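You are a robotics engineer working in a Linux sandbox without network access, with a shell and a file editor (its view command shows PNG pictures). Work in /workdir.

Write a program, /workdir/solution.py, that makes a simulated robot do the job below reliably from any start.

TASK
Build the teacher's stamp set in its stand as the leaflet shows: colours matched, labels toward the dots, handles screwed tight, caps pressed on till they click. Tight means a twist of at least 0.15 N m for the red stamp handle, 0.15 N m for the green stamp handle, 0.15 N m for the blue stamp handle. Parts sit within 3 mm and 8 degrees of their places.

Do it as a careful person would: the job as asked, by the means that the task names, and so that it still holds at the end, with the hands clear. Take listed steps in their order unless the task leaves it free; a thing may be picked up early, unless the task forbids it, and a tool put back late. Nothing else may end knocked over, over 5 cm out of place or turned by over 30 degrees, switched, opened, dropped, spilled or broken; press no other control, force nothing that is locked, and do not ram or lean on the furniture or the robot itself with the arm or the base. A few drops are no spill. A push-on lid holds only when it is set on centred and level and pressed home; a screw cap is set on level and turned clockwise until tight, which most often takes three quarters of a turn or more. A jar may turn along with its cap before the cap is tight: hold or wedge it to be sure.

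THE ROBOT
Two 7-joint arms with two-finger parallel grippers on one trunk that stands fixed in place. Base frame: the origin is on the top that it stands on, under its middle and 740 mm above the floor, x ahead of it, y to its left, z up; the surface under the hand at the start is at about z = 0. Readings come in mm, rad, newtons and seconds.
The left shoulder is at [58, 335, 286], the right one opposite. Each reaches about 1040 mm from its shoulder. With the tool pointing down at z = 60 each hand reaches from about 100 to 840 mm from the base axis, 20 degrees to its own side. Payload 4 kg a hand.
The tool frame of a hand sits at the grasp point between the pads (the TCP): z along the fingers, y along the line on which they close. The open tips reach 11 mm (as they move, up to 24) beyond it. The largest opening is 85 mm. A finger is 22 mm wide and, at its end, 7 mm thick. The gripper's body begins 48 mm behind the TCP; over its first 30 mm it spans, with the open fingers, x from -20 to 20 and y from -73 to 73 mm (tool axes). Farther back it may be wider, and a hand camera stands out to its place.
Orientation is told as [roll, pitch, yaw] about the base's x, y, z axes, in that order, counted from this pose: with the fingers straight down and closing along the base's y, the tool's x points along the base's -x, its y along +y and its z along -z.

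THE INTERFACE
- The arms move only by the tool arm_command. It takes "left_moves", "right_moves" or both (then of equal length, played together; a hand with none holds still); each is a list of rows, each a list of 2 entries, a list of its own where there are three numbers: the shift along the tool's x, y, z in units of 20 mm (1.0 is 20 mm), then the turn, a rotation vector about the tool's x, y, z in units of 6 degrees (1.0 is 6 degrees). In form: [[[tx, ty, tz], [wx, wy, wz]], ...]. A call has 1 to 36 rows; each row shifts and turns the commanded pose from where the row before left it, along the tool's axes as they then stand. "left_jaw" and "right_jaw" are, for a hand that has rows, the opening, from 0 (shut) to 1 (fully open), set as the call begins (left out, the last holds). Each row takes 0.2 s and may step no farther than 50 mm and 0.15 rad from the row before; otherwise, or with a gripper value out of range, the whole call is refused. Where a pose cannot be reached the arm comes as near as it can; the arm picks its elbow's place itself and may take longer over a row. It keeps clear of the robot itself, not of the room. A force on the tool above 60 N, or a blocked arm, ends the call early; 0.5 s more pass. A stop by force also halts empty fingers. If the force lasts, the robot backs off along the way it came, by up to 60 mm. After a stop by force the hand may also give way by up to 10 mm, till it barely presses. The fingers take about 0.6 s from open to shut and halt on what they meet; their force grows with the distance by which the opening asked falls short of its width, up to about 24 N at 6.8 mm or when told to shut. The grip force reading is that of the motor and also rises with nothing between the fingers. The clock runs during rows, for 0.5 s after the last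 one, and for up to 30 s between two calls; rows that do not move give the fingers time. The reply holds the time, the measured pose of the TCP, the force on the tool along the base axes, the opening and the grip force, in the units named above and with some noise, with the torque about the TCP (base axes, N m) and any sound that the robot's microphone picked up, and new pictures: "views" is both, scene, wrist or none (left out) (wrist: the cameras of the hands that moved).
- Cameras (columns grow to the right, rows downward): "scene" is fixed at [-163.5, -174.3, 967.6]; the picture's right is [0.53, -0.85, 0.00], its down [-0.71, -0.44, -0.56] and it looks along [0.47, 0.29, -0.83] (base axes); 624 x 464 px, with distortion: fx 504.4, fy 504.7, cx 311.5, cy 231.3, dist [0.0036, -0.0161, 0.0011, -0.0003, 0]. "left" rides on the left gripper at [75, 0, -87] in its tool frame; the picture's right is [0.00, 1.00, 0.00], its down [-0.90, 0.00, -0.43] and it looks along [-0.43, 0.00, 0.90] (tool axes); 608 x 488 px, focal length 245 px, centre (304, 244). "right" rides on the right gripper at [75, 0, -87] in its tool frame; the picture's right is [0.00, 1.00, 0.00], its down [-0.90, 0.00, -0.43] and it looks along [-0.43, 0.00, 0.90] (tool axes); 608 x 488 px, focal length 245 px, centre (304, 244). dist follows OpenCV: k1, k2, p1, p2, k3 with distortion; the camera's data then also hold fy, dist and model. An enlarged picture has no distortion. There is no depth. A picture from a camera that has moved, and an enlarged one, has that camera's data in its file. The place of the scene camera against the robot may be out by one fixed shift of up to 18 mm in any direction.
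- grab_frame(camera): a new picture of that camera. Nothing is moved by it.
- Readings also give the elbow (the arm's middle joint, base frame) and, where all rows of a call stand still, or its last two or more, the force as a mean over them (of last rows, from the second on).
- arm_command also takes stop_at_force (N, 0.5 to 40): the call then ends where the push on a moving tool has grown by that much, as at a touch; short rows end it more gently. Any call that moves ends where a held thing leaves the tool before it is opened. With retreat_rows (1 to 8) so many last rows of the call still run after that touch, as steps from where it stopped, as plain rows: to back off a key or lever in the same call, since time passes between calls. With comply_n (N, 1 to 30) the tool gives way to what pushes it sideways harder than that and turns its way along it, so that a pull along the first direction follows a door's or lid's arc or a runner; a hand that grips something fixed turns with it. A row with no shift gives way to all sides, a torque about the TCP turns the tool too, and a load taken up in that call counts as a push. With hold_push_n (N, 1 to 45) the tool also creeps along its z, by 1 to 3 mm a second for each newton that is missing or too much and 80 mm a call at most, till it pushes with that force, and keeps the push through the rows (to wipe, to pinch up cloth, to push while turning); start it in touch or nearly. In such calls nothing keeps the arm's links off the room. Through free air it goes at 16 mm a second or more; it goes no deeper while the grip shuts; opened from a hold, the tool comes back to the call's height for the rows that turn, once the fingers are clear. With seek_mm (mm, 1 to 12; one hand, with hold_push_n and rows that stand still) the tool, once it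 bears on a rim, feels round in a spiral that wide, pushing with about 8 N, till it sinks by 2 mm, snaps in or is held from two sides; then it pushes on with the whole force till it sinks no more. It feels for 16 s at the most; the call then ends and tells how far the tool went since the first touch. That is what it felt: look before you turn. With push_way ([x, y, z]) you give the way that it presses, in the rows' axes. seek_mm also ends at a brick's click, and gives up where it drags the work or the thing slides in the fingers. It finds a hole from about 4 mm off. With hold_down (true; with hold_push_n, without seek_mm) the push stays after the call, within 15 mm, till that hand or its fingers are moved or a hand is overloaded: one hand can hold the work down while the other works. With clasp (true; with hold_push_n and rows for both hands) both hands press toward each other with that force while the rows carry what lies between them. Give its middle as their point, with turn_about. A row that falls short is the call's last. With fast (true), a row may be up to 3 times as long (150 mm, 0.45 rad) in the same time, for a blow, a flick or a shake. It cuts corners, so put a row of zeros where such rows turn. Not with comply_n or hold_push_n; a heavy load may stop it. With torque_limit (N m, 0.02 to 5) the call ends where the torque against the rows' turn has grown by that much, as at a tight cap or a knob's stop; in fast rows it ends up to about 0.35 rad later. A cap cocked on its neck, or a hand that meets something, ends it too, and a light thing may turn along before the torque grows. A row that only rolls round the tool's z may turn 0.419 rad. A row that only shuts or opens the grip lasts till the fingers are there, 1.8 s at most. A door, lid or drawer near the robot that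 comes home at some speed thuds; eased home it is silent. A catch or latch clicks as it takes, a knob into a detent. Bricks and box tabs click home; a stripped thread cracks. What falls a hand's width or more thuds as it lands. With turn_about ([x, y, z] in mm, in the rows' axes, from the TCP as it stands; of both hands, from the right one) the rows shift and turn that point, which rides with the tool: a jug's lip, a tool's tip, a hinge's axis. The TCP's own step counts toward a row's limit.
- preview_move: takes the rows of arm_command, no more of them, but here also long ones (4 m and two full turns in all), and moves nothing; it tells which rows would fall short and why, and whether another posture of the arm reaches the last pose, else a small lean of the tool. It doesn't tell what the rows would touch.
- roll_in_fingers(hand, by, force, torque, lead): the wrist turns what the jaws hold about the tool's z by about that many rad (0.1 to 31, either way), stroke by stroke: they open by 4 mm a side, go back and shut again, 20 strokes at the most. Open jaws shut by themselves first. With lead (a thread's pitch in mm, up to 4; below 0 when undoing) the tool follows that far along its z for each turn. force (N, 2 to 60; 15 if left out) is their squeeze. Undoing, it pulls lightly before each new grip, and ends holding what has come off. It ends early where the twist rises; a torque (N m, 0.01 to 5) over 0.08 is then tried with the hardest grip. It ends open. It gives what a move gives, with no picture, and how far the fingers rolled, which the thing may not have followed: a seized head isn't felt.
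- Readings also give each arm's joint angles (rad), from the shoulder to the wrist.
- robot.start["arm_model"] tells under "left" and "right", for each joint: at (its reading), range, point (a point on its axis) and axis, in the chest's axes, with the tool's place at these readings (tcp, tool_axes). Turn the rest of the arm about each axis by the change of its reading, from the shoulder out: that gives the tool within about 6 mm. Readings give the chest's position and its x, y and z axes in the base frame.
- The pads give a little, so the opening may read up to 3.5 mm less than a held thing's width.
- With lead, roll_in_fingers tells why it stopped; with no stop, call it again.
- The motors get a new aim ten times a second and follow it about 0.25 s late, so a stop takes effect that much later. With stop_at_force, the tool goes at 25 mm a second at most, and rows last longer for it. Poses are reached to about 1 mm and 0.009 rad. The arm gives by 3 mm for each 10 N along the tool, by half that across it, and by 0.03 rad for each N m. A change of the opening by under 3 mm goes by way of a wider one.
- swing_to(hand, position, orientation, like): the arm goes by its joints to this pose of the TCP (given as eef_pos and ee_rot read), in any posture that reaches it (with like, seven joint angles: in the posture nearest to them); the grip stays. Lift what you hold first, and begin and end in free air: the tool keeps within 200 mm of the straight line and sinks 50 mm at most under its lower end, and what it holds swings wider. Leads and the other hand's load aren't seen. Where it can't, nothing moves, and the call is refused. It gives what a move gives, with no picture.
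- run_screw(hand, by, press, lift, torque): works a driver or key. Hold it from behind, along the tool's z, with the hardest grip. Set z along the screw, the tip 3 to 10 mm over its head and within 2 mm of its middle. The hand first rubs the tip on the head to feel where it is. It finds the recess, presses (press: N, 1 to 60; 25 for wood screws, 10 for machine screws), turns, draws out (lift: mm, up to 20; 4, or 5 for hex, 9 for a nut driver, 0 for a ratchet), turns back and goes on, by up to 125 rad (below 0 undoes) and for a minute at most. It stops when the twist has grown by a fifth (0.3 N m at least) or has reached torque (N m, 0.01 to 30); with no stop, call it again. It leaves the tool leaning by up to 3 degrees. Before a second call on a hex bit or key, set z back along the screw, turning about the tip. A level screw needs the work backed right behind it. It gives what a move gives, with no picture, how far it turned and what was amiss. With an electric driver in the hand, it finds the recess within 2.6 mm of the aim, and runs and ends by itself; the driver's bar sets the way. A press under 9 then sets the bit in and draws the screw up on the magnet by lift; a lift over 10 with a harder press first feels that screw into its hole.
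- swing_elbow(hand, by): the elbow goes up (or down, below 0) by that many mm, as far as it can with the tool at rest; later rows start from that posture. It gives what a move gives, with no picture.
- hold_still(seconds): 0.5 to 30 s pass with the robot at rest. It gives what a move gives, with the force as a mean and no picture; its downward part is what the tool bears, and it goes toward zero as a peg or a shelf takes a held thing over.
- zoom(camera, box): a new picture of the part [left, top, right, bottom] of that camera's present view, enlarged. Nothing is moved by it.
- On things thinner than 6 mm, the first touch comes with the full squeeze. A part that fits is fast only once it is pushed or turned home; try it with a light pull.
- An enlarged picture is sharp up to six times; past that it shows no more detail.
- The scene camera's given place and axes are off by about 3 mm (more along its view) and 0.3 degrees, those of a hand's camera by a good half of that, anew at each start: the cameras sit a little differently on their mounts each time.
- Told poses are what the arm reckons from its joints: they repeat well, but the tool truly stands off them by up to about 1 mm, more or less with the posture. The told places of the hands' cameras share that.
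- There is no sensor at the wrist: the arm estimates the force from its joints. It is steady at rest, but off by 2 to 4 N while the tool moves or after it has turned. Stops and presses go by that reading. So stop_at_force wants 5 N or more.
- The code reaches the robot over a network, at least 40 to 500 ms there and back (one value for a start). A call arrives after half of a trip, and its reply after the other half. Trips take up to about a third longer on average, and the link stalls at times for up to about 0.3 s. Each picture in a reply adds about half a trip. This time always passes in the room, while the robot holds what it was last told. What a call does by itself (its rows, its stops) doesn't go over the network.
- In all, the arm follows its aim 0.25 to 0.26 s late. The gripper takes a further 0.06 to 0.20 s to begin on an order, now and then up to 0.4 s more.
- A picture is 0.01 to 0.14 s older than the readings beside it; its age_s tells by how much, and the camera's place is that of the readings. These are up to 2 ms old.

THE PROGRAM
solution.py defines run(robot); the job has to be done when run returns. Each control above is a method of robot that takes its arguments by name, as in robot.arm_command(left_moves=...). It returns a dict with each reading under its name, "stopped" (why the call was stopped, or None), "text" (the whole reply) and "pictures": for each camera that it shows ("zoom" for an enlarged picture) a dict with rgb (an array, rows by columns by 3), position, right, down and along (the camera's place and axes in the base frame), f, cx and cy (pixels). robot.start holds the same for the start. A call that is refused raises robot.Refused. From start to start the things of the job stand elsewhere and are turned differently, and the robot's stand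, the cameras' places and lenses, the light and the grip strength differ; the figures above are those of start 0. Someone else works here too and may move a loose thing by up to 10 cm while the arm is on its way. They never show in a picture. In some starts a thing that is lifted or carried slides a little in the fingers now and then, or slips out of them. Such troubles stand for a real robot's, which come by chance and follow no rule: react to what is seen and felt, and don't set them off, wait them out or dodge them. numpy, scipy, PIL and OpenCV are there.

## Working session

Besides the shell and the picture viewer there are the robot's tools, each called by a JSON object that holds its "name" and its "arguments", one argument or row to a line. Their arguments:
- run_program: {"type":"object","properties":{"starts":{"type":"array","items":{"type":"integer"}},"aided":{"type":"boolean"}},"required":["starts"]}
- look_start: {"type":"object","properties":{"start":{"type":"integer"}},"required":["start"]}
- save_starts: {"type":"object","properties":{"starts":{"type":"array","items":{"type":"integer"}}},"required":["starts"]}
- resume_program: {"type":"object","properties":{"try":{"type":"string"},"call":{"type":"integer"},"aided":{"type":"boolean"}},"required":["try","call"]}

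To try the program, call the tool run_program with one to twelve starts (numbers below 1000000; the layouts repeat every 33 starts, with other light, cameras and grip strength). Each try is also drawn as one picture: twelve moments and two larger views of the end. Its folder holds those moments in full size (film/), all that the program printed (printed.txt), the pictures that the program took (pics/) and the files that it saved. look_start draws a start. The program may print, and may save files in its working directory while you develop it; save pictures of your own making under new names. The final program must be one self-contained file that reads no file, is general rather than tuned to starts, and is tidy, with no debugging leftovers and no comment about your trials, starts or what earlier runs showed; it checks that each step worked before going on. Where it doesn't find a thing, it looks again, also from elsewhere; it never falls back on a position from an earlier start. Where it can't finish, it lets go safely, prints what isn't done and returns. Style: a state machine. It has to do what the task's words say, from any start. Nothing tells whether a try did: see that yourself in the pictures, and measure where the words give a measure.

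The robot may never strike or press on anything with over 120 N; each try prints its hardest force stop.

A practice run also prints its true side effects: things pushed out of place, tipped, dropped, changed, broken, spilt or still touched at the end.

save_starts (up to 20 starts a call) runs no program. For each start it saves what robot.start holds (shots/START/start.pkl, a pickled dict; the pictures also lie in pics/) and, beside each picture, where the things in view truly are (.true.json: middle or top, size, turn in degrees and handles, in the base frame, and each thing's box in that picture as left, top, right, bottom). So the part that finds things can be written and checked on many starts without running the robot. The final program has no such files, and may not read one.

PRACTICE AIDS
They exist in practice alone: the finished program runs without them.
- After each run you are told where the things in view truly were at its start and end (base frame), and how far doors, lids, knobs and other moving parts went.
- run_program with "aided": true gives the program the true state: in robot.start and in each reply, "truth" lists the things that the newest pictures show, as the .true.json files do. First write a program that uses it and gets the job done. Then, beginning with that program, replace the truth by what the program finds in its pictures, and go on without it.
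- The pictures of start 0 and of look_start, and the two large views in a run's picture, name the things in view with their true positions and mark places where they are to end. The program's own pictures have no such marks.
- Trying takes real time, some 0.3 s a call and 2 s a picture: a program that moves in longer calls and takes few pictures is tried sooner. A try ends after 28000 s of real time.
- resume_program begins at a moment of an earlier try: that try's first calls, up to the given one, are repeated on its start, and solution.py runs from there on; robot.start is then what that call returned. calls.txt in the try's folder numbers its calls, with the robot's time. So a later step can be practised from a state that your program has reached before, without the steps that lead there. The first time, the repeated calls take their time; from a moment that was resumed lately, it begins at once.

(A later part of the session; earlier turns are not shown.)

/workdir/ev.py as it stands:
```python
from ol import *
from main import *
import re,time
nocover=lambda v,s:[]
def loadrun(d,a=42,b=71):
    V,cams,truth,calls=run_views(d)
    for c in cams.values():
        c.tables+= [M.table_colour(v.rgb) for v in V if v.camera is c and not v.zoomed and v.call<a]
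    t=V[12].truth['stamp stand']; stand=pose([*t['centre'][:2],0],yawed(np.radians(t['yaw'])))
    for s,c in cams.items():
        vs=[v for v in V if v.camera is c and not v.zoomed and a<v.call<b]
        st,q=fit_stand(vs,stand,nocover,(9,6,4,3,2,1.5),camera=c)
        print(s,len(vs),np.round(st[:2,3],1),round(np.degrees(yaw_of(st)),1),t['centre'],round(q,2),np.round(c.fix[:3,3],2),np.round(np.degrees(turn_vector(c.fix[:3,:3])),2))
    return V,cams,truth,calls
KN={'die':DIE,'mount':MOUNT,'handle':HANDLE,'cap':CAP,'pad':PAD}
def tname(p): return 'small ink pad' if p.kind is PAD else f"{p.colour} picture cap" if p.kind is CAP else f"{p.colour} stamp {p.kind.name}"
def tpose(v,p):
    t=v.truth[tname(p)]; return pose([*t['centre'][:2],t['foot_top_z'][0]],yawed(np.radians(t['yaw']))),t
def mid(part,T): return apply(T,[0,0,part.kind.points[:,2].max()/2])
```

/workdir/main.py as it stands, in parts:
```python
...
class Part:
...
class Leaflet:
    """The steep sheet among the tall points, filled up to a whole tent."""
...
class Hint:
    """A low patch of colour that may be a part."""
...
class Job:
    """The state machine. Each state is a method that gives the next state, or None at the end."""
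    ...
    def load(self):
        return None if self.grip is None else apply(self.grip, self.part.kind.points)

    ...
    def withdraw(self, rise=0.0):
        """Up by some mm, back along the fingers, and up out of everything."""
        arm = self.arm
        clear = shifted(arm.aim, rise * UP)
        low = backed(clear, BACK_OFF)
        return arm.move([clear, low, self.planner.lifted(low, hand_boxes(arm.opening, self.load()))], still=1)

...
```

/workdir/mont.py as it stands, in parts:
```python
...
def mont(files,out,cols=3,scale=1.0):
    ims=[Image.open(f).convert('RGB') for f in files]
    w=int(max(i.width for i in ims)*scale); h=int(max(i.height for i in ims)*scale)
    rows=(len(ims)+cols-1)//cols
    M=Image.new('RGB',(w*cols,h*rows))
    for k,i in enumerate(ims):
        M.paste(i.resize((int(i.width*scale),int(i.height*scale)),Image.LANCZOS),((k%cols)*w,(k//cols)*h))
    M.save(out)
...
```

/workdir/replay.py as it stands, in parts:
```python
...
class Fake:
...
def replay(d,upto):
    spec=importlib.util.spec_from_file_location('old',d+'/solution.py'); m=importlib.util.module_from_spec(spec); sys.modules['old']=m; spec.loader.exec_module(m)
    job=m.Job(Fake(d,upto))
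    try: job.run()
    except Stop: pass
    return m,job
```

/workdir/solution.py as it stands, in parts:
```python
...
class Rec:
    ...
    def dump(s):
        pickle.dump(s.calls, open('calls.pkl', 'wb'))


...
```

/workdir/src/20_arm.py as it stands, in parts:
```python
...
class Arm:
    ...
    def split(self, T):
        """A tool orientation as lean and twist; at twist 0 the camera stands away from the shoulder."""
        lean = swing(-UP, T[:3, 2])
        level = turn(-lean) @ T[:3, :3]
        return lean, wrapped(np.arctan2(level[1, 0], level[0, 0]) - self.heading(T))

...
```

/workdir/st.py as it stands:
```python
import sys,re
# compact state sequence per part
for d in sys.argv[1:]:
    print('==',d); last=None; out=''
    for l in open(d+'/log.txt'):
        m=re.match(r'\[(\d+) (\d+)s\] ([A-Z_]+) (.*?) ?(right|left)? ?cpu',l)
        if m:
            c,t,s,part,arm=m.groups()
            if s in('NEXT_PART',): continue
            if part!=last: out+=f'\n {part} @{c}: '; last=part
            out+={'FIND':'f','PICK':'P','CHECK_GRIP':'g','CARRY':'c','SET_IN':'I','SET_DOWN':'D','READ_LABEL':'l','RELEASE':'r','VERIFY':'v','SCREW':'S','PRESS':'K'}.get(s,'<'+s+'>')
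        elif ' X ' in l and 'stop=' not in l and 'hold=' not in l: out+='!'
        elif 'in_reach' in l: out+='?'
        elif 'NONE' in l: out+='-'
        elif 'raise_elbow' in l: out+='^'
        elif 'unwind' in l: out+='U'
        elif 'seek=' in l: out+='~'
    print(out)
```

```bash
cd /workdir && python3 - <<'EOF'
import pickle,numpy as np
calls=pickle.load(open('runs/012_start1/calls.pkl','rb'))
for i in list(range(582,590))+list(range(595,601))+list(range(606,612))+list(range(617,623))+list(range(651,657)):
    n,kw,r=calls[i]
    tr={t['name']:t for t in r.get('truth') or []}
    s=' '.join(f"{k.split()[-1]} {tr[k]['centre']} t{tr[k]['tilt']}" for k in ('red picture cap','red stamp handle','red stamp mount','stamp stand') if k in tr)
    print(i,n,r.get('right_eef_pos'),s,[ (k,v) for k,v in r.items() if 'went' in k])
print(calls[588][2]['text'])
print([t for t in calls[588][2]['truth'] if 'red' in t['name']])
EOF
```

```text
582 grab_frame None cap [256.0, 49.0, 179.0] t0 handle [270.0, 81.0, 79.0] t0 mount [270.0, 81.0, 43.0] t0 stand [322.0, 123.0, 15.0] t0 []
583 zoom None cap [256.0, 50.0, 179.0] t0 handle [270.0, 81.0, 79.0] t0 mount [270.0, 81.0, 43.0] t0 stand [322.0, 123.0, 15.0] t0 []
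584 arm_command [267.6, 84.5, 200.6] cap [268.0, 83.0, 179.0] t0 handle [270.0, 81.0, 79.0] t0 mount [270.0, 81.0, 43.0] t0 stand [322.0, 123.0, 15.0] t0 []
585 arm_command [268.5, 83.4, 138.2] cap [269.0, 83.0, 116.0] t0 handle [270.0, 81.0, 79.0] t0 mount [270.0, 81.0, 43.0] t0 stand [322.0, 123.0, 15.0] t0 []
586 arm_command [268.1, 85.1, 132.6] cap [268.0, 84.0, 111.0] t1 handle [270.0, 81.0, 79.0] t0 mount [270.0, 81.0, 43.0] t0 stand [322.0, 123.0, 15.0] t0 []
587 arm_command [268.1, 85.0, 132.4] cap [268.0, 84.0, 111.0] t0 handle [270.0, 81.0, 79.0] t0 mount [270.0, 81.0, 43.0] t0 stand [322.0, 123.0, 15.0] t0 []
588 arm_command [268.2, 88.1, 132.5] cap [268.0, 87.0, 111.0] t2 handle [271.0, 82.0, 79.0] t1 mount [270.0, 81.0, 44.0] t1 stand [322.0, 123.0, 15.0] t0 [('the right tool went since the first touch', [0.4, 2.9, 0.1])]
589 arm_command [265.7, 88.0, 132.5] cap [266.0, 87.0, 111.0] t2 handle [269.0, 81.0, 79.0] t1 mount [270.0, 80.0, 44.0] t1 stand [322.0, 123.0, 15.0] t0 [('the right tool went since the first touch', [-2.6, 0.1, 0.1])]
595 arm_command [267.5, 83.9, 235.6] cap [268.0, 84.0, 214.0] t1 handle [270.0, 81.0, 79.0] t0 mount [270.0, 80.0, 43.0] t0 stand [322.0, 123.0, 15.0] t0 []
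596 arm_command [267.5, 83.6, 137.5] cap [268.0, 83.0, 116.0] t1 handle [270.0, 81.0, 79.0] t0 mount [270.0, 80.0, 43.0] t0 stand [322.0, 123.0, 15.0] t0 []
597 arm_command [268.2, 84.8, 132.6] cap [268.0, 84.0, 111.0] t1 handle [270.0, 81.0, 79.0] t0 mount [270.0, 81.0, 43.0] t0 stand [322.0, 123.0, 15.0] t0 []
598 arm_command [267.9, 85.1, 132.4] cap [268.0, 85.0, 111.0] t1 handle [270.0, 81.0, 79.0] t0 mount [270.0, 81.0, 43.0] t0 stand [322.0, 123.0, 15.0] t0 []
599 arm_command [266.4, 85.9, 132.4] cap [267.0, 86.0, 110.0] t1 handle [270.0, 82.0, 79.0] t0 mount [270.0, 81.0, 43.0] t0 stand [322.0, 123.0, 15.0] t0 [('the right tool went since the first touch', [-1.2, 1.0, -0.1])]
600 arm_command [266.0, 84.9, 132.4] cap [267.0, 85.0, 111.0] t1 handle [270.0, 80.0, 79.0] t1 mount [270.0, 80.0, 44.0] t1 stand [322.0, 123.0, 15.0] t0 [('the right tool went since the first touch', [-0.4, -1.2, 0.1])]
606 arm_command [267.1, 83.8, 220.5] cap [267.0, 84.0, 199.0] t1 handle [270.0, 81.0, 79.0] t0 mount [270.0, 80.0, 43.0] t0 stand [322.0, 123.0, 15.0] t0 []
607 arm_command [267.3, 83.4, 137.5] cap [268.0, 83.0, 116.0] t1 handle [270.0, 81.0, 79.0] t0 mount [270.0, 80.0, 43.0] t0 stand [322.0, 123.0, 15.0] t0 []
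608 arm_command [267.7, 84.1, 132.6] cap [268.0, 84.0, 111.0] t1 handle [270.0, 81.0, 79.0] t0 mount [270.0, 80.0, 43.0] t0 stand [322.0, 123.0, 15.0] t0 []
609 arm_command [267.7, 84.5, 132.4] cap [268.0, 84.0, 111.0] t1 handle [270.0, 81.0, 79.0] t0 mount [270.0, 80.0, 43.0] t0 stand [322.0, 123.0, 15.0] t0 []
610 arm_command [267.7, 83.4, 132.5] cap [268.0, 84.0, 111.0] t1 handle [271.0, 80.0, 79.0] t1 mount [271.0, 80.0, 44.0] t1 stand [322.0, 123.0, 15.0] t0 [('the right tool went since the first touch', [0.0, -1.1, 0.0])]
611 arm_command [266.9, 81.6, 132.4] cap [268.0, 81.0, 111.0] t1 handle [270.0, 80.0, 79.0] t1 mount [270.0, 80.0, 44.0] t1 stand [322.0, 123.0, 15.0] t0 [('the right tool went since the first touch', [-0.7, -1.6, -0.1])]
617 arm_command [268.0, 83.0, 277.6] cap [268.0, 83.0, 256.0] t1 handle [270.0, 81.0, 79.0] t0 mount [270.0, 80.0, 43.0] t0 stand [322.0, 123.0, 15.0] t0 []
618 arm_command [267.6, 82.6, 138.1] cap [268.0, 83.0, 116.0] t1 handle [270.0, 81.0, 79.0] t0 mount [270.0, 80.0, 43.0] t0 stand [322.0, 123.0, 15.0] t0 []
619 arm_command [268.1, 84.4, 132.6] cap [268.0, 84.0, 111.0] t1 handle [270.0, 81.0, 79.0] t0 mount [270.0, 80.0, 43.0] t0 stand [322.0, 123.0, 15.0] t0 []
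620 arm_command [268.2, 84.4, 132.3] cap [269.0, 84.0, 111.0] t1 handle [270.0, 81.0, 79.0] t0 mount [270.0, 80.0, 43.0] t0 stand [322.0, 123.0, 15.0] t0 []
621 arm_command [266.3, 84.2, 132.3] cap [267.0, 84.0, 111.0] t1 handle [269.0, 81.0, 79.0] t1 mount [270.0, 81.0, 44.0] t1 stand [322.0, 123.0, 15.0] t0 [('the right tool went since the first touch', [-1.8, -0.1, 0.1])]
622 arm_command [265.4, 85.5, 132.1] cap [266.0, 85.0, 110.0] t1 handle [270.0, 81.0, 79.0] t0 mount [270.0, 80.0, 43.0] t0 stand [322.0, 123.0, 15.0] t0 [('the right tool went since the first touch', [-1.3, 1.3, -0.2])]
651 arm_command [267.6, 85.5, 200.1] cap [268.0, 84.0, 179.0] t0 handle [270.0, 81.0, 79.0] t0 mount [270.0, 81.0, 43.0] t0 stand [322.0, 123.0, 15.0] t0 []
652 arm_command [268.7, 85.1, 136.4] cap [268.0, 83.0, 115.0] t0 handle [270.0, 81.0, 79.0] t0 mount [270.0, 81.0, 43.0] t0 stand [322.0, 123.0, 15.0] t0 []
653 arm_command [267.7, 84.9, 132.0] cap [268.0, 83.0, 111.0] t0 handle [270.0, 81.0, 79.0] t0 mount [270.0, 81.0, 43.0] t0 stand [322.0, 123.0, 15.0] t0 []
654 arm_command [267.7, 84.8, 131.7] cap [268.0, 83.0, 111.0] t0 handle [270.0, 81.0, 79.0] t0 mount [270.0, 81.0, 43.0] t0 stand [322.0, 123.0, 15.0] t0 []
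655 arm_command [268.6, 82.7, 126.2] cap [269.0, 81.0, 105.0] t1 handle [269.0, 81.0, 79.0] t1 mount [270.0, 80.0, 44.0] t1 stand [322.0, 123.0, 15.0] t0 [('the right tool went since the first touch', [0.9, -2.1, -5.4])]
656 arm_command [268.6, 82.7, 126.2] cap [269.0, 81.0, 105.0] t0 handle [269.0, 81.0, 79.0] t0 mount [270.0, 81.0, 43.0] t0 stand [322.0, 123.0, 15.0] t0 []
clock: 1336.7
left_eef_pos: [411.4, 495.8, 379.3]
left_ee_rot: [-0.003, -0.005, -1.135]
left_contact_force: [0.6, -3.8, 0.7]
left_mean force: [0.97, -3.21, 1.18]
left_moment: [0.42, -0.02, 0.12]
left_opening: 85.1
left_grasp_force: 0.1
left_joint angles: [-0.81, 0.211, -0.464, 1.412, 0.089, 1.543, -1.656]
left_elbow: [115.0, 395.9, 698.2]
right_eef_pos: [268.2, 88.1, 132.5]
right_ee_rot: [0.005, 0.0, -1.948]
right_contact_force: [-0.9, -1.4, 8.7]
right_mean force: [-0.34, 0.55, 7.01]
right_moment: [-0.35, -0.15, -0.01]
right_opening: 25.6
right_grasp_force: 32.4
right_joint angles: [1.098, 0.562, -0.017, 1.698, 0.019, 0.881, 0.07]
right_elbow: [167.1, -133.1, 642.0]
right joints allow a turn about the tool's z of: [3.84, -3.84]
the right tool went since the first touch: [0.4, 2.9, 0.1]
chest position: [0.2, -0.1, 285.8]
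chest axes: [[1.0, 0.0, 0.0001], [0.0, 1.0, 0.0], [-0.0001, 0.0, 1.0]]
[{'name': 'red stamp die', 'centre': [270.0, 82.0, 43.0], 'size': [44.0, 30.0, 41.0], 'yaw': -90.0, 'tilt': 1, 'foot_top_z': [22.0, 64.0]}, {'name': 'red stamp mount', 'centre': [270.0, 81.0, 44.0], 'size': [52.0, 38.0, 19.0], 'yaw': 90.0, 'tilt': 1, 'foot_top_z': [34.0, 54.0]}, {'name': 'red stamp handle', 'centre': [271.0, 82.0, 79.0], 'size': [29.0, 29.0, 52.0], 'yaw': -136.0, 'tilt': 1, 'foot_top_z': [53.0, 106.0]}, {'name': 'red picture cap', 'centre': [268.0, 87.0, 111.0], 'size': [26.0, 26.0, 12.0], 'yaw': 77.0, 'tilt': 2, 'foot_top_z': [104.0, 117.0]}]
```

```bash
cd /workdir && grep -h -A7 -E "SET_IN .* cap" runs/011_start*/log.txt runs/012_start{14,20}/log.txt runs/012_start1/log.txt | grep -E "SET_IN|togoal" | cut -c1-170 | sed 's/the force on the tool changed.*//' | head -75
```

```text
[458 1047s] SET_IN blue cap right cpu 109 real 1379
[460 1051s]    move r stop=7.0 at [295.2 196.4 137.6] off [1.5 0.5 0.3] w 25.6 F [0.0, 1.4, 1.9] togoal [1.2 1.1] h 111.3  
[461 1053s]    move r X stop=7.0 at [294.  196.2 125.7] off [1.8 0.9 5.4] w 25.6 F [-0.4, -1.9, 1.2] togoal [0.5 0.1] h 99.4 
[462 1055s]    move r hold=6.0 at [293.5 196.1 125.1] w 25.6 F [0.1, -1.5, 6.3] togoal [ 0.2 -0.3] h 98.8  
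[463 1057s]    move r hold=16.0 at [294.1 196.3 123.8] w 25.6 F [-0.8, -3.5, 15.7] togoal [0.8 0.2] h 97.5  ['heard: snap']
[489 1104s] SET_IN green cap left cpu 118 real 1477
[491 1108s]    move l stop=7.0 at [343.4  89.9 137.1] off [0.4 0.8 0.8] w 25.6 F [0.1, -0.5, -0.5] togoal [-0.2 -0.8] h 111.8  
[492 1110s]    move l X stop=7.0 at [344.4  88.1 124.8] off [ 1.8 -0.3  5.5] w 25.6 F [-0.6, -0.4, -0.7] togoal [ 1.7 -0. ] h 99.5 
[493 1112s]    move l hold=6.0 at [343.7  88.8 124.4] w 25.6 F [0.0, 0.0, 6.8] togoal [ 0.8 -0.1] h 99.1  
[540 1200s] SET_IN red cap left cpu 138 real 1601
[542 1204s]    move l stop=7.0 at [371.3 167.  136.4] off [-0.5 -0.4  0.9] w 25.9 F [-2.2, -1.4, -0.3] togoal [-0.4  0.7] h 111.9  
[543 1206s]    move l X stop=7.0 at [372.9 167.3 124.2] off [ 0.5 -0.5  5.7] w 25.9 F [1.1, 0.0, -0.2] togoal [ 1.1 -0.2] h 99.7 
[544 1208s]    move l hold=6.0 at [372.8 167.4 124.1] w 25.9 F [-0.4, 0.7, 6.6] togoal [ 1.  -0.3] h 99.6  
[426 1032s] SET_IN blue cap left cpu 95 real 1273
[428 1036s]    move l stop=7.0 at [283.1 170.  138.3] off [-1.2 -0.9  0.2] w 26.1 F [-0.4, -0.8, 1.2] togoal [-0.6  1.4] h 111.2  
[429 1038s]    move l X stop=7.0 at [284.9 170.6 125.4] off [-0.6 -1.2  4.3] w 26.1 F [1.7, 0.4, -2.8] togoal [ 0.7 -0.1] h 98.3 
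[430 1040s]    move l hold=6.0 at [284.2 171.4 124.8] w 26.1 F [-1.2, 1.3, 4.6] togoal [-0.4 -0.4] h 97.7  
[477 1124s] SET_IN green cap left cpu 115 real 1404
[479 1128s]    move l stop=7.0 at [353.9 266.4 136.7] off [-0.2 -0.6 -0.4] w 25.7 F [0.6, -1.3, 0.1] togoal [-0.1  0.6] h 110.6  
[480 1130s]    move l X stop=7.0 at [354.7 267.2 124.6] off [ 0.3 -0.4  4.5] w 25.7 F [-0.1, 2.1, -0.1] togoal [ 0.6 -0.3] h 98.5 
[481 1132s]    move l hold=6.0 at [353.8 267.1 124.2] w 25.7 F [-1.8, 1.7, 6.1] togoal [-0.3 -0.1] h 98.1  
[530 1225s] SET_IN red cap left cpu 139 real 1541
[532 1229s]    move l stop=7.0 at [271.6 254.3 136.2] off [-0.1  0.5 -0.6] w 26.1 F [-1.3, -1.4, -0.2] togoal [-0.2 -0.4] h 110.4  
[533 1232s]    move l X stop=7.0 at [271.9 253.6 125.3] off [0.1 0.2 5.5] w 26.1 F [1.0, 0.1, 2.9] togoal [0.3 0.1] h 99.5 
[534 1233s]    move l hold=6.0 at [272.1 253.4 124.9] w 26.1 F [0.6, 0.6, 6.4] togoal [0.6 0.3] h 99.1  
[535 1235s]    move l hold=16.0 at [271.9 253.7 123.8] w 26.1 F [-0.1, 0.6, 13.6] togoal [0.3 0. ] h 98.0  ['heard: snap']
[716 1256s] SET_IN blue cap left cpu 184 real 1815
[718 1258s]    move l stop=7.0 at [368.2 -29.5 138.3] off [ 0.2  0.  -0.4] w 26.0 F [-1.0, 0.6, -0.1] togoal [ 0.1 -0.1] h 110.6  
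[719 1260s]    move l X stop=7.0 at [368.3 -29.6 126.2] off [ 0.6 -0.   4.5] w 26.0 F [-1.5, 1.4, 0.3] togoal [ 0.3 -0.2] h 98.5 
[720 1262s]    move l hold=6.0 at [368.4 -30.  125.4] w 26.0 F [-1.4, 1.9, 6.1] togoal [0.7 0. ] h 97.7  
[721 1264s]    move l hold=16.0 at [368.4 -30.2 124.7] w 26.0 F [-3.1, 3.7, 16.8] togoal [1. 0.] h 97.0  ['heard: snap']
[745 1299s] SET_IN green cap left cpu 194 real 1882
[747 1302s]    move l stop=7.0 at [451.8  55.9 138.2] off [ 0.6 -0.  -0.3] w 25.6 F [0.1, -0.7, 1.0] togoal [ 0.4 -0.3] h 110.7  
[748 1304s]    move l X stop=7.0 at [451.1  55.2 126.1] off [ 0.5 -0.8  4.6] w 25.6 F [0.6, 0.9, 0.2] togoal [0.3 0.7] h 98.6 
[749 1306s]    move l hold=6.0 at [451.4  55.7 125.4] w 25.6 F [-1.0, 1.8, 5.5] togoal [0.3 0.1] h 97.9  
[750 1308s]    move l hold=16.0 at [451.4  55.6 124.5] w 25.6 F [-3.6, 2.7, 15.3] togoal [0.5 0.1] h 96.9  ['heard: snap']
[774 1340s] SET_IN red cap left cpu 202 real 1939
[776 1342s]    move l stop=7.0 at [367.1  53.6 137.8] off [-0.1 -0.3 -0.2] w 25.6 F [0.6, -0.8, 0.8] togoal [0.2 0.5] h 110.8  
[777 1344s]    move l X stop=7.0 at [367.4  53.7 125.4] off [ 0.1 -0.6  4.4] w 25.6 F [0.0, -1.0, 2.2] togoal [0.4 0.2] h 98.4 
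[778 1346s]    move l hold=6.0 at [367.3  53.8 125. ] w 25.6 F [0.8, -1.0, 4.5] togoal [0.3 0.1] h 98.0  
[779 1348s]    move l hold=16.0 at [367.4  53.8 124.1] w 25.6 F [-0.3, 1.4, 16.3] togoal [0.4 0. ] h 97.1  ['heard: snap']
[646 1358s] SET_IN blue cap left cpu 166 real 1865
[648 1362s]    move l stop=7.0 at [364.3 -12.4 140.3] off [-0.4 -0.8  1.2] w 25.6 F [-0.6, 0.2, 1.1] togoal [0.5 0.8] h 112.2  
[649 1364s]    move l stop=7.0 at [364.2 -11.7 126. ] off [-0.8 -1.   3.9] w 25.6 F [-1.6, 1.7, 5.6] togoal [-0.1  0.5] h 97.9  
[650 1365s]    move l hold=6.0 at [364.1 -11.8 125.9] w 25.6 F [-1.2, 1.4, 5.8] togoal [-0.   0.6] h 97.7  
[651 1367s]    move l hold=16.0 at [363.9 -12.  125.2] w 25.6 F [-4.9, 3.4, 15.7] togoal [-0.   0.9] h 97.1  ['heard: snap']
[675 1400s] SET_IN green cap left cpu 175 real 1922
[677 1404s]    move l stop=7.0 at [447.5  74.  138.5] off [ 0.2 -0.1  0.3] w 26.0 F [0.0, -0.1, 0.0] togoal [ 0.3 -0.1] h 111.3  
[678 1406s]    move l X stop=7.0 at [447.2  74.2 126.1] off [0.  0.  4.9] w 26.0 F [-1.0, 0.2, 1.3] togoal [-0.1 -0.1] h 98.9 
[679 1408s]    move l hold=6.0 at [447.3  73.7 125.6] w 26.0 F [-2.2, 0.9, 6.0] togoal [0.3 0.3] h 98.4  
[680 1410s]    move l hold=16.0 at [446.7  73.8 124.6] w 26.0 F [-5.0, 1.5, 15.7] togoal [-0.2  0.6] h 97.4  ['heard: snap']
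[706 1456s] SET_IN red cap right cpu 187 real 1994
[708 1459s]    move r stop=7.0 at [362.1  73.1 136.2] off [ 1.1 -0.2  0.4] w 25.6 F [0.4, -0.1, 1.0] togoal [0.4 1.1] h 111.4  
[709 1461s]    move r X stop=7.0 at [361.5  73.8 124.8] off [1.6 0.3 6. ] w 25.6 F [0.6, -0.3, 0.0] togoal [0.8 0.2] h 100.0 
[710 1463s]    move r hold=6.0 at [360.9  73.  124.3] w 25.6 F [-0.8, -1.0, 6.2] togoal [-0.2  0.1] h 99.5  
[689 1309s] SET_IN blue cap right cpu 241 real 2031
[691 1314s]    move r stop=7.0 at [276.1 224.4 139. ] off [ 0.4 -0.1  0.5] w 26.0 F [-0.5, 3.6, 3.1] togoal [0.  0.2] h 111.5  
[692 1316s]    move r X stop=7.0 at [276.4 224.6 128.5] off [1.  0.1 7. ] w 26.0 F [-0.3, -1.2, 0.4] togoal [0.3 0.5] h 101.0 
[693 1318s]    move r hold=6.0 at [276.7 225.1 128.2] w 26.0 F [0.3, -2.0, 5.8] togoal [0.9 0.7] h 100.7  
[694 1320s]    move r hold=16.0 at [277.4 225.6 126.2] w 26.0 F [0.9, -2.4, 15.2] togoal [1.7 1.3] h 98.7  ['heard: snap']
[720 1358s] SET_IN green cap left cpu 249 real 2096
[722 1362s]    move l stop=7.0 at [359.  140.4 135.8] off [-0.4  0.2 -0.5] w 26.0 F [1.2, -1.4, -1.1] togoal [-0.4  0. ] h 110.5  
[723 1364s]    move l X stop=7.0 at [359.4 139.5 126.6] off [-0.3 -0.5  7.3] w 26.0 F [-0.2, 0.3, -1.2] togoal [0.4 0.6] h 101.3 
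[724 1366s]    move l hold=6.0 at [359.9 139.3 126.1] w 26.0 F [-0.2, -0.2, 4.3] togoal [1.  0.5] h 100.8  
[753 1401s] SET_IN red cap left cpu 259 real 2165
[755 1405s]    move l stop=7.0 at [361.3 224.1 137.2] off [ 0.1  0.3 -0.5] w 26.0 F [-0.1, -2.3, 1.8] togoal [ 0.1 -0.2] h 110.5  
[756 1407s]    move l X stop=7.0 at [361.7 223.8 128.4] off [0.6 0.3 7.7] w 26.0 F [0.2, -0.1, -0.9] togoal [ 0.7 -0. ] h 101.7 
[757 1408s]    move l hold=6.0 at [362.  223.7 128. ] w 26.0 F [-0.8, -0.3, 4.9] togoal [ 1.  -0.1] h 101.3  
[715 1601s] SET_IN blue cap left cpu 316 real 2311
[717 1606s]    move l stop=7.0 at [ 106.  -137.2  140.7] off [-0.3 -0.1  1.2] w 25.6 F [1.0, -0.1, -0.8] togoal [-0.1  0.2] h 112.2  
[718 1608s]    move l X stop=7.0 at [ 106.  -138.3  128.8] off [-0.5 -1.2  6.3] w 25.6 F [-0.7, 1.3, 1.0] togoal [1.1 0.4] h 100.3 
[719 1610s]    move l hold=6.0 at [ 106.1 -138.1  128.6] w 25.6 F [-0.9, 1.2, 5.8] togoal [1.  0.3] h 100.1  
[720 1612s]    move l hold=16.0 at [ 106.3 -138.6  127.4] w 25.6 F [-0.5, 4.4, 15.6] togoal [1.5 0.1] h 98.9  ['heard: snap']
[748 1663s] SET_IN green cap right cpu 325 real 2386
[750 1668s]    move r stop=7.0 at [199.7 -60.  138. ] off [ 0.3 -0.3 -0.4] w 25.9 F [0.2, 1.1, -2.8] togoal [-0.2  0.3] h 110.6  
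```

```bash
cd /workdir
python3 - <<'EOF'
import pickle,glob,os
calls=pickle.load(open('runs/012_start26/calls.pkl','rb'))
files=sorted((f for f in glob.glob('runs/012_start26/pics/*.png') if not os.path.basename(f).startswith('000')),key=lambda f:int(os.path.basename(f).split('_')[0]))
k=0;m={}
for i,(n,kw,r) in enumerate(calls[1:],1):
    for key in r['pictures']: m[i]=files[k]; k+=1
print({i:m[i] for i in m if i>=333})
EOF
cat mont.py
```

```text
{333: 'runs/012_start26/pics/375_zoom.png', 336: 'runs/012_start26/pics/378_zoom.png', 338: 'runs/012_start26/pics/380_zoom.png', 340: 'runs/012_start26/pics/382_zoom.png', 343: 'runs/012_start26/pics/386_zoom.png', 345: 'runs/012_start26/pics/388_zoom.png', 347: 'runs/012_start26/pics/390_zoom.png', 350: 'runs/012_start26/pics/393_zoom.png', 352: 'runs/012_start26/pics/395_zoom.png', 354: 'runs/012_start26/pics/397_zoom.png', 357: 'runs/012_start26/pics/401_zoom.png', 359: 'runs/012_start26/pics/403_zoom.png', 361: 'runs/012_start26/pics/405_zoom.png', 364: 'runs/012_start26/pics/408_zoom.png', 366: 'runs/012_start26/pics/410_zoom.png', 368: 'runs/012_start26/pics/412_zoom.png', 371: 'runs/012_start26/pics/416_zoom.png', 373: 'runs/012_start26/pics/418_zoom.png', 375: 'runs/012_start26/pics/420_zoom.png', 378: 'runs/012_start26/pics/423_zoom.png', 380: 'runs/012_start26/pics/425_zoom.png', 382: 'runs/012_start26/pics/427_zoom.png', 385: 'runs/012_start26/pics/431_zoom.png', 387: 'runs/012_start26/pics/433_zoom.png', 389: 'runs/012_start26/pics/435_zoom.png', 392: 'runs/012_start26/pics/438_zoom.png', 394: 'runs/012_start26/pics/440_zoom.png', 396: 'runs/012_start26/pics/442_zoom.png', 401: 'runs/012_start26/pics/448_zoom.png', 406: 'runs/012_start26/pics/453_zoom.png'}
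import sys
from PIL import Image
def mont(files,out,cols=3,scale=1.0):
    ims=[Image.open(f).convert('RGB') for f in files]
    w=int(max(i.width for i in ims)*scale); h=int(max(i.height for i in ims)*scale)
    rows=(len(ims)+cols-1)//cols
    M=Image.new('RGB',(w*cols,h*rows))
    for k,i in enumerate(ims):
        M.paste(i.resize((int(i.width*scale),int(i.height*scale)),Image.LANCZOS),((k%cols)*w,(k//cols)*h))
    M.save(out)
if __name__=='__main__':
    mont(sys.argv[4:],sys.argv[1],int(sys.argv[2]),float(sys.argv[3]))
```

```bash
cd /workdir && P=runs/012_start26/pics && python3 mont.py v/a.png 2 0.9 $P/378_zoom.png $P/448_zoom.png $P/453_zoom.png $P/427_zoom.png
```

```text
(no output)
```

View /workdir/v/a.png

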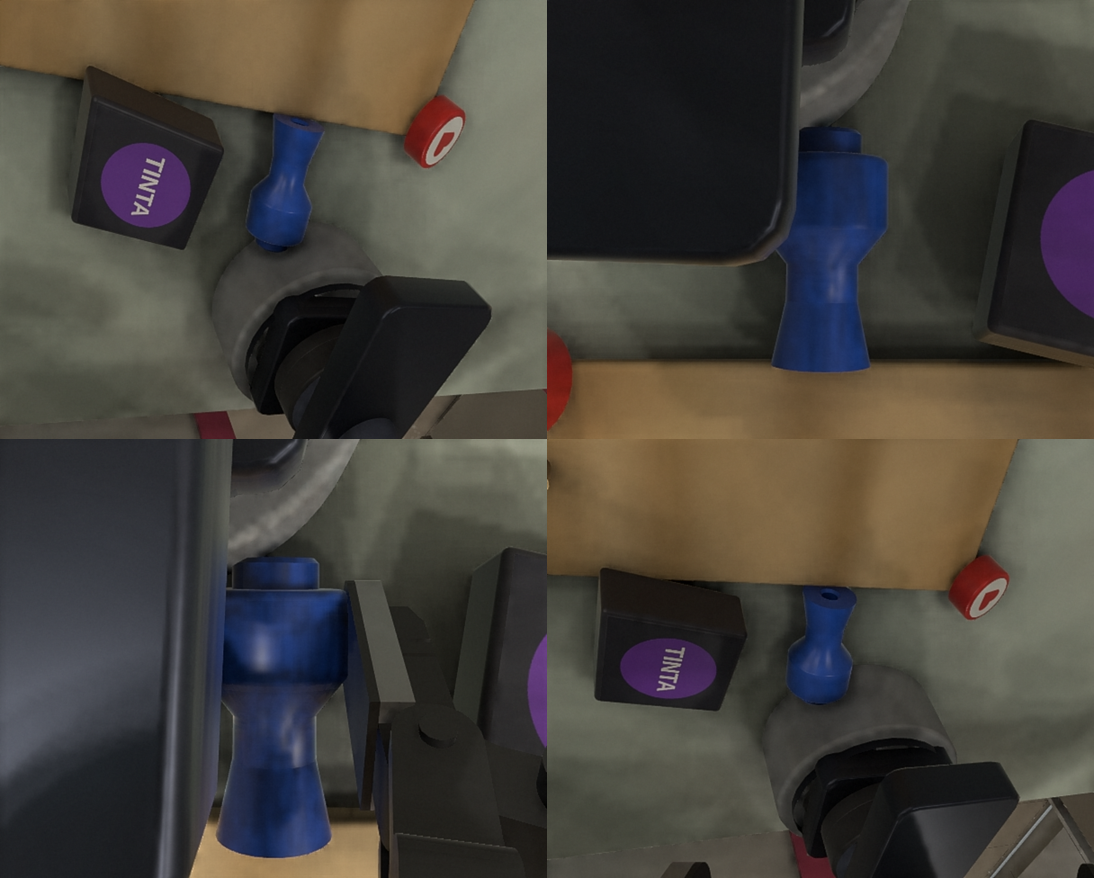

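```bash
cd /workdir && cat > snap.py <<'EOF'
"""snap.py run call -> v/snap_<run>_<call>.pkl with plain data of the job's state; load(path) rebuilds a Job with the current main.py"""
import sys,pickle,numpy as np
def save(d,calls):
    import replay,importlib.util
    spec=importlib.util.spec_from_file_location('old',d+'/solution.py'); m=importlib.util.module_from_spec(spec); sys.modules['old']=m; spec.loader.exec_module(m)
    fake=replay.Fake(d,10**9); job=m.Job(fake); state=job.survey; calls=sorted(calls)
    while state and calls:
        if fake.i>=calls[0] and state.__name__ not in ('next_part',):
            w=job.world; nm=lambda p:(p.colour,p.kind.name)
            data=dict(d=d,i=fake.i,state=state.__name__,part=nm(job.part),lying=job.lying,clutter=job.clutter,grip=job.grip,goal=job.goal,arm=job.arm.side,
              world=dict(stand=w.stand,edges=w.edges,seen=w.seen,table=w.table,inland=w.inland),placed=[nm(p) for p in w.placed],
              hints=[(h.colour,h.point,h.areas,h.kind and h.kind.name,h.visits) for h in w.hints],rests={a.side:T for a,T in job.planner.rests.items()},
              arms={a.side:dict(pose=a.pose,aim=a.aim,opening=a.opening,joints=a.joints,elbow=a.elbow,fix=a.camera.fix,tables=a.camera.tables) for a in job.arms})
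            f=f"v/snap_{d.split('/')[-1]}_{calls.pop(0)}.pkl"; pickle.dump(data,open(f,'wb')); print(f,state.__name__,job.part,flush=True)
            continue
        state=state()
def load(f):
    import main as m,replay
    s=pickle.load(open(f,'rb')); job=m.Job(replay.Fake(s['d'],0)); K={k.name:k for k in (m.DIE,m.MOUNT,m.HANDLE,m.CAP,m.PAD)}; P=lambda t:m.Part(t[0],K[t[1]])
    job.world.__dict__.update(s['world']); job.world.leaflet=m.Leaflet(job.world.edges[job.world.edges[:,2]>40]); job.world.placed=[P(t) for t in s['placed']]
    job.world.hints=[m.Hint(c,p,a,K.get(k),v) for c,p,a,k,v in s['hints']]
    for a in job.arms:
        d=dict(s['arms'][a.side]); a.camera.fix=d.pop('fix'); a.camera.tables=d.pop('tables'); a.__dict__.update(d); job.planner.rests[a]=s['rests'][a.side]
        if a.side==s['arm']: job.arm=a
    job.part=P(s['part']); job.lying,job.clutter,job.grip,job.goal=s['lying'],s['clutter'],s['grip'],s['goal']
    return job
if __name__=='__main__': save(sys.argv[1],[int(a) for a in sys.argv[2:]])
EOF
(python3 snap.py runs/012_start26 340 347 > /tmp/s1.txt 2>&1 &) ; python3 snap.py runs/012_start14 389 404 412 2>&1 | tail -5; sleep 15; cat /tmp/s1.txt
```

```text
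v/snap_012_start14_389.pkl set_down red handle
v/snap_012_start14_404.pkl pick red handle
v/snap_012_start14_412.pkl set_down red handle
v/snap_012_start26_340.pkl pick blue handle
v/snap_012_start26_347.pkl pick blue handle
```

```bash
cd /workdir && sed -n '/^\[491 /,/^\[603 /p' runs/012_start20/log.txt | cut -c1-200 | head -64
```

```text
[491 1032s]    trace blue handle (107.1,-138.3,52.5 y-5.3 t0.0) moved [-0.3 -0.4 -0.1] 0.9d q 0.77 ERR [ 1.1 -0.3 -0.5] true y-113.0 t0
[491 1032s] NEXT_PART blue handle left cpu 223 real 1520
[491 1032s] FIND green handle left cpu 223 real 1520
[491 1032s]    best_hint [282.  54.  56.] [522. 511.] None v0
[494 1039s]    raise_elbow l swing_elbow 55 j [ 1.42  0.51  0.01  1.72 -0.02  0.92  2.53] elbow [ 97. 127. 653.] want [ 92. 127. 653.] 
[500 1046s]    identify green cap (278.3,51.6,47.1 y-1.9 t22.5) q 0.59 ERR [ 115.6 -126.4   38.6] true y7.0 t0
[501 1046s] FIND green handle left cpu 226 real 1535
[501 1046s]    best_hint [282.  54.  56.] [522. 511. 790.] None v1
[508 1057s]    identify green cap (278.3,52.2,47.1 y7.9 t23.7) q 0.62 ERR [ 115.7 -126.4   38.6] true y7.0 t0
[509 1057s] FIND green handle left cpu 228 real 1551
[509 1057s]    best_hint [204. -50.  49.] [] None v0
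[516 1066s]    identify green handle (280.4,52.1,8.3 y-168.4 t0.3) q 0.66 ERR [0.4 0.3 0.3] true y-167.0 t0
[516 1066s] FIND green handle left cpu 231 real 1560
[516 1066s]    best_hint [280.  52.  39.] [522. 511. 790. 780.] handle v2
[523 1075s]    identify green cap (278.1,52.2,47.4 y1.4 t25.8) q 0.61 ERR [ 115.7 -126.4   38.8] true y7.0 t0
[524 1075s] FIND green handle left cpu 233 real 1573
[524 1075s]    best_hint [173. 179.  22.] [134.  73. 175. 121.  66.] None v0
[527 1088s]    unwind l swing_to j [ 0.24  0.18  0.08  1.42 -0.01  1.54 -1.55] elbow [135. 317. 700.] want [135. 317. 700.] 
[530 1096s]    raise_elbow r swing_elbow 10 j [ 1.23  0.51 -0.32  1.72  0.2   0.95 -0.8 ] elbow [ 133. -140.  654.] want [  82. -136.  659.] 
[535 1100s]    identify green cap (163.2,176.3,10.0 y-6.0 t9.6) q 0.85 ERR [-1.  -1.1  1.9] true y7.0 t0
[536 1100s] FIND green handle right cpu 237 real 1598
[536 1100s]    best_hint [288.  31.  12.] [916.] None v0
[543 1111s]    identify green cap (277.2,50.5,48.0 y-25.3 t25.4) q 0.64 ERR [ 114.7 -126.9   39.4] true y7.0 t0
[544 1111s] FIND green handle right cpu 241 real 1618
[544 1111s]    best_hint [207. -72.   7.] [] None v0
[551 1123s]    identify green mount (195.8,-63.9,37.8 y-5.6 t8.8) q 0.68 ERR [-0.9 -0.6  3.2] true y-6.0 t0
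[552 1123s] FIND green handle right cpu 246 real 1636
[552 1123s]    best_hint [286.  82.  12.] [899.] None v0
[559 1134s]    identify green cap (277.1,50.7,47.7 y-0.3 t27.9) q 0.55 ERR [ 114.8 -126.5   39. ] true y7.0 t0
[560 1134s] FIND green handle right cpu 250 real 1651
[560 1134s]    best_hint [286.  82.  12.] [899.] None v1
[567 1144s]    identify green cap (277.0,52.0,47.6 y-23.0 t26.7) q 0.55 ERR [ 114.7 -126.6   39. ] true y7.0 t0
[568 1144s] FIND green handle right cpu 253 real 1667
[568 1144s]    best_hint [288.  31.  12.] [916.] None v1
[575 1158s]    identify green cap (281.1,49.3,46.9 y77.4 t25.5) q 0.52 ERR [ 114.5 -126.7   38.3] true y7.0 t0
[576 1158s] FIND green handle right cpu 257 real 1687
[576 1158s]    best_hint [207. -72.   7.] [] None v1
[583 1171s]    identify green mount (198.4,-64.1,35.8 y174.1 t2.8) q 0.82 ERR [ 0.2 -0.5  1.3] true y-6.0 t0
[584 1171s] FIND green handle right cpu 260 real 1705
[584 1171s]    best_hint [286.  82.  12.] [899. 893.] None v2
[591 1180s]    identify green cap (279.6,52.9,44.9 y-84.0 t14.0) q 0.47 ERR [ 114.9 -126.5   36.8] true y7.0 t0
[592 1180s] FIND green handle right cpu 262 real 1722
[592 1180s]    best_hint [288.  31.  12.] [916.] None v2
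[599 1190s]    identify green cap (282.1,51.7,47.9 y178.1 t22.4) q 0.55 ERR [ 114.9 -127.    39.5] true y7.0 t0
[600 1190s] FIND green handle right cpu 265 real 1741
[600 1190s]    best_hint [280.  52.  39.] [522. 511. 790. 780. 817. 816. 122. 763. 788. 831. 122. 822. 714.] None v3
[607 1199s]    identify green handle (275.8,54.4,9.8 y142.9 t6.8) q 0.82 ERR [-1.7  0.6  1.6] true y-167.0 t0
[607 1199s]    identify green cap (209.6,-52.0,23.9 y-72.9 t63.6) q 0.60 ERR [  44.  -235.3   12.6] true y7.0 t0
[607 1199s]    settled (279.7,51.5,8.9 y143.7 t0.0) ERR [-0.3 -0.5  0.9] true y-167.0 t0
[607 1199s] PICK green handle right cpu 271 real 1758
[607 1199s]    grasp 0.0 right az 188 pitch 0 w 29 slack 14.0
[610 1211s]    retrace (279.2,51.3,9.5 y148.3 t0.0) moved [ 0.3 -0.3 -0.7] 4.6d q 0.72 ERR [-0.8 -0.7  1.5] true y-167.0 t0
[612 1216s]    move r stop=7.0 at [279.2  51.8  60.9] off [-0.   0.5 -0.1] w 43.2 F [-3.8, 1.9, 1.0]  
[613 1218s]    move r open=0.0 at [279.4  51.7  61.1] w 28.8 F [-3.0, 1.8, 0.8]  
[614 1220s] CHECK_GRIP green handle right cpu 272 real 1784
[615 1220s]    trace_held (278.7,51.0,116.8 y143.4 t0.3) moved [-0.2 -0.9  0.2] 0.2d q 0.89 ERR [-0.2 -1.2  0.8] true y-166.0 t0
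[615 1220s] CARRY green handle right cpu 272 real 1785
[618 1225s]    fit_stand (151.2,-107.0,-0.4 y-6.2 t0.0) q 0.64 ERR [ 0.2  4.  -0.4] true y-6.0 t0
[619 1225s]    trace_held (187.2,-97.2,126.3 y61.2 t0.5) moved [-0.7  0.   1. ] 0.1d q 0.99 ERR [-0.7 -1.4 -0.7] true y112.0 t0
[619 1225s] SET_IN green handle right cpu 272 real 1797
[621 1230s]    move r stop=7.0 at [198.9 -58.8 121.7] off [-0.7  0.3  0. ] w 28.8 F [0.5, 1.3, 0.4] togoal [-0.  -0.7] h 69.0  
[622 1232s]    move r X stop=7.0 at [199.4 -58.8 115.9] off [-0.9  0.7 13.2] w 28.8 F [-0.5, 0.1, -0.2] togoal [ 0.2 -0.4] h 63.2 the force on the tool changed by as much as was as 
[623 1233s]    move r hold=6.0 at [199.9 -58.4 115.8] w 28.8 F [-0.3, -0.6, 4.3] togoal [0.6 0. ] h 63.1  
[624 1238s]    move r X hold=9.0 seek=3.0 at [197.8 -62.8 108.9] w 28.8 F [-1.4, 1.8, 1.5] togoal [-3.1 -0.4] h 56.2 it sank and bears again, or is held from two sides 
```

```bash
cd /workdir && cat > pm.py <<'EOF'
"""pm.py RUN out cols scale CALL... : montage of the pictures taken at some calls"""
import pickle,glob,os,sys
from mont import mont
def picmap(d):
    calls=pickle.load(open(d+'/calls.pkl','rb'))
    files=sorted((f for f in glob.glob(d+'/pics/*.png') if not os.path.basename(f).startswith('000')),key=lambda f:int(os.path.basename(f).split('_')[0]))
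    k=0;m={}
    for i,(n,kw,r) in enumerate(calls[1:],1):
        for key in r['pictures']: m[i]=files[k]; k+=1
    return m
if __name__=='__main__':
    m=picmap(sys.argv[1]); mont([m[int(c)] for c in sys.argv[5:]],sys.argv[2],int(sys.argv[3]),float(sys.argv[4]))
EOF
python3 pm.py runs/012_start20 v/a.png 3 0.7 496 498 500 512 514 516; cat cache.py; cat /tmp/f.py
```

```text
"""cache calibrated zoomed views with the log context: v/cache_RUN.pkl"""
from ev import *
import pickle,sys
def states(d):
    out=[]
    for l in open(d+'/log.txt'):
        m=re.match(r'\[(\d+) \d+s\] ([A-Z_]+) (.*?) ?(left|right)? cpu',l)
        if m: out.append((int(m[1]),m[2],m[3]))
    return out
def get(d):
    st=states(d); a=[c for c,s,_ in st if s=='CALIBRATE'][0]; b=[c for c,s,_ in st if s=='NEXT_PART'][0]
    V,cams,truth,calls=loadrun(d,a,b+1)
    for v in V:
        _,v.state,name=[x for x in st if x[0]<v.call][-1]
        w=name.split(); v.part=None if len(w)<2 else Part('purple',PAD) if w[1]=='pad' else Part(w[0],KN[w[1]])
    return V
import sys; sys.path.insert(0,'/workdir')
from cache import *
R={}; t0=time.time(); n=0
for s in sys.argv[1:]:
    V=[v for v in get('runs/'+s) if v.zoomed and v.part]
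    F=[v for v in V if v.state=='FIND']
    for i in range(0,len(F)-2,3):
        vs=F[i:i+3]; col=vs[0].part.colour; n+=1
        for point,ol in matched_patches(vs,col):
            if np.mean([o.free for o in ol])<=0.7: continue
            cands=[t for k,t in vs[-1].truth.items() if k.startswith(col if col!='purple' else 'small') and 'stamp' in k+'stamp' and 't-shirt' not in k and np.linalg.norm(np.array(t['centre'])-point)<22]
            p,T,q=identify(point,ol,col); T=settled(vs,p,T,q) if q>.58 else T
            t=[t for t in cands if t['name']==tname(p)]
            if not t:
                if q>.58 or cands: print(s,vs[0].call,'??',p,round(q,2),np.round(point),[(c['name'],c['centre']) for c in cands])
                continue
            t=t[0]; R.setdefault(p.kind.name,[]).append([q,*(mid(p,T)-t['centre']),np.degrees(tilt_of(T))-t['tilt']])
            if q<.7 or np.abs(R[p.kind.name][-1][1:]).max()>3.5: print(s,vs[0].call,p,np.round(R[p.kind.name][-1],2),t['centre'],t['tilt'])
for k,r in R.items():
    r=np.array(r); print(k,len(r),'q',np.round(np.percentile(r[:,0],[0,10,50]),2),'mean',np.round(r[:,1:].mean(0),1),'sd',np.round(r[:,1:].std(0),1),'max',np.round(np.abs(r[:,1:]).max(0),1))
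print((time.time()-t0)/n)
```

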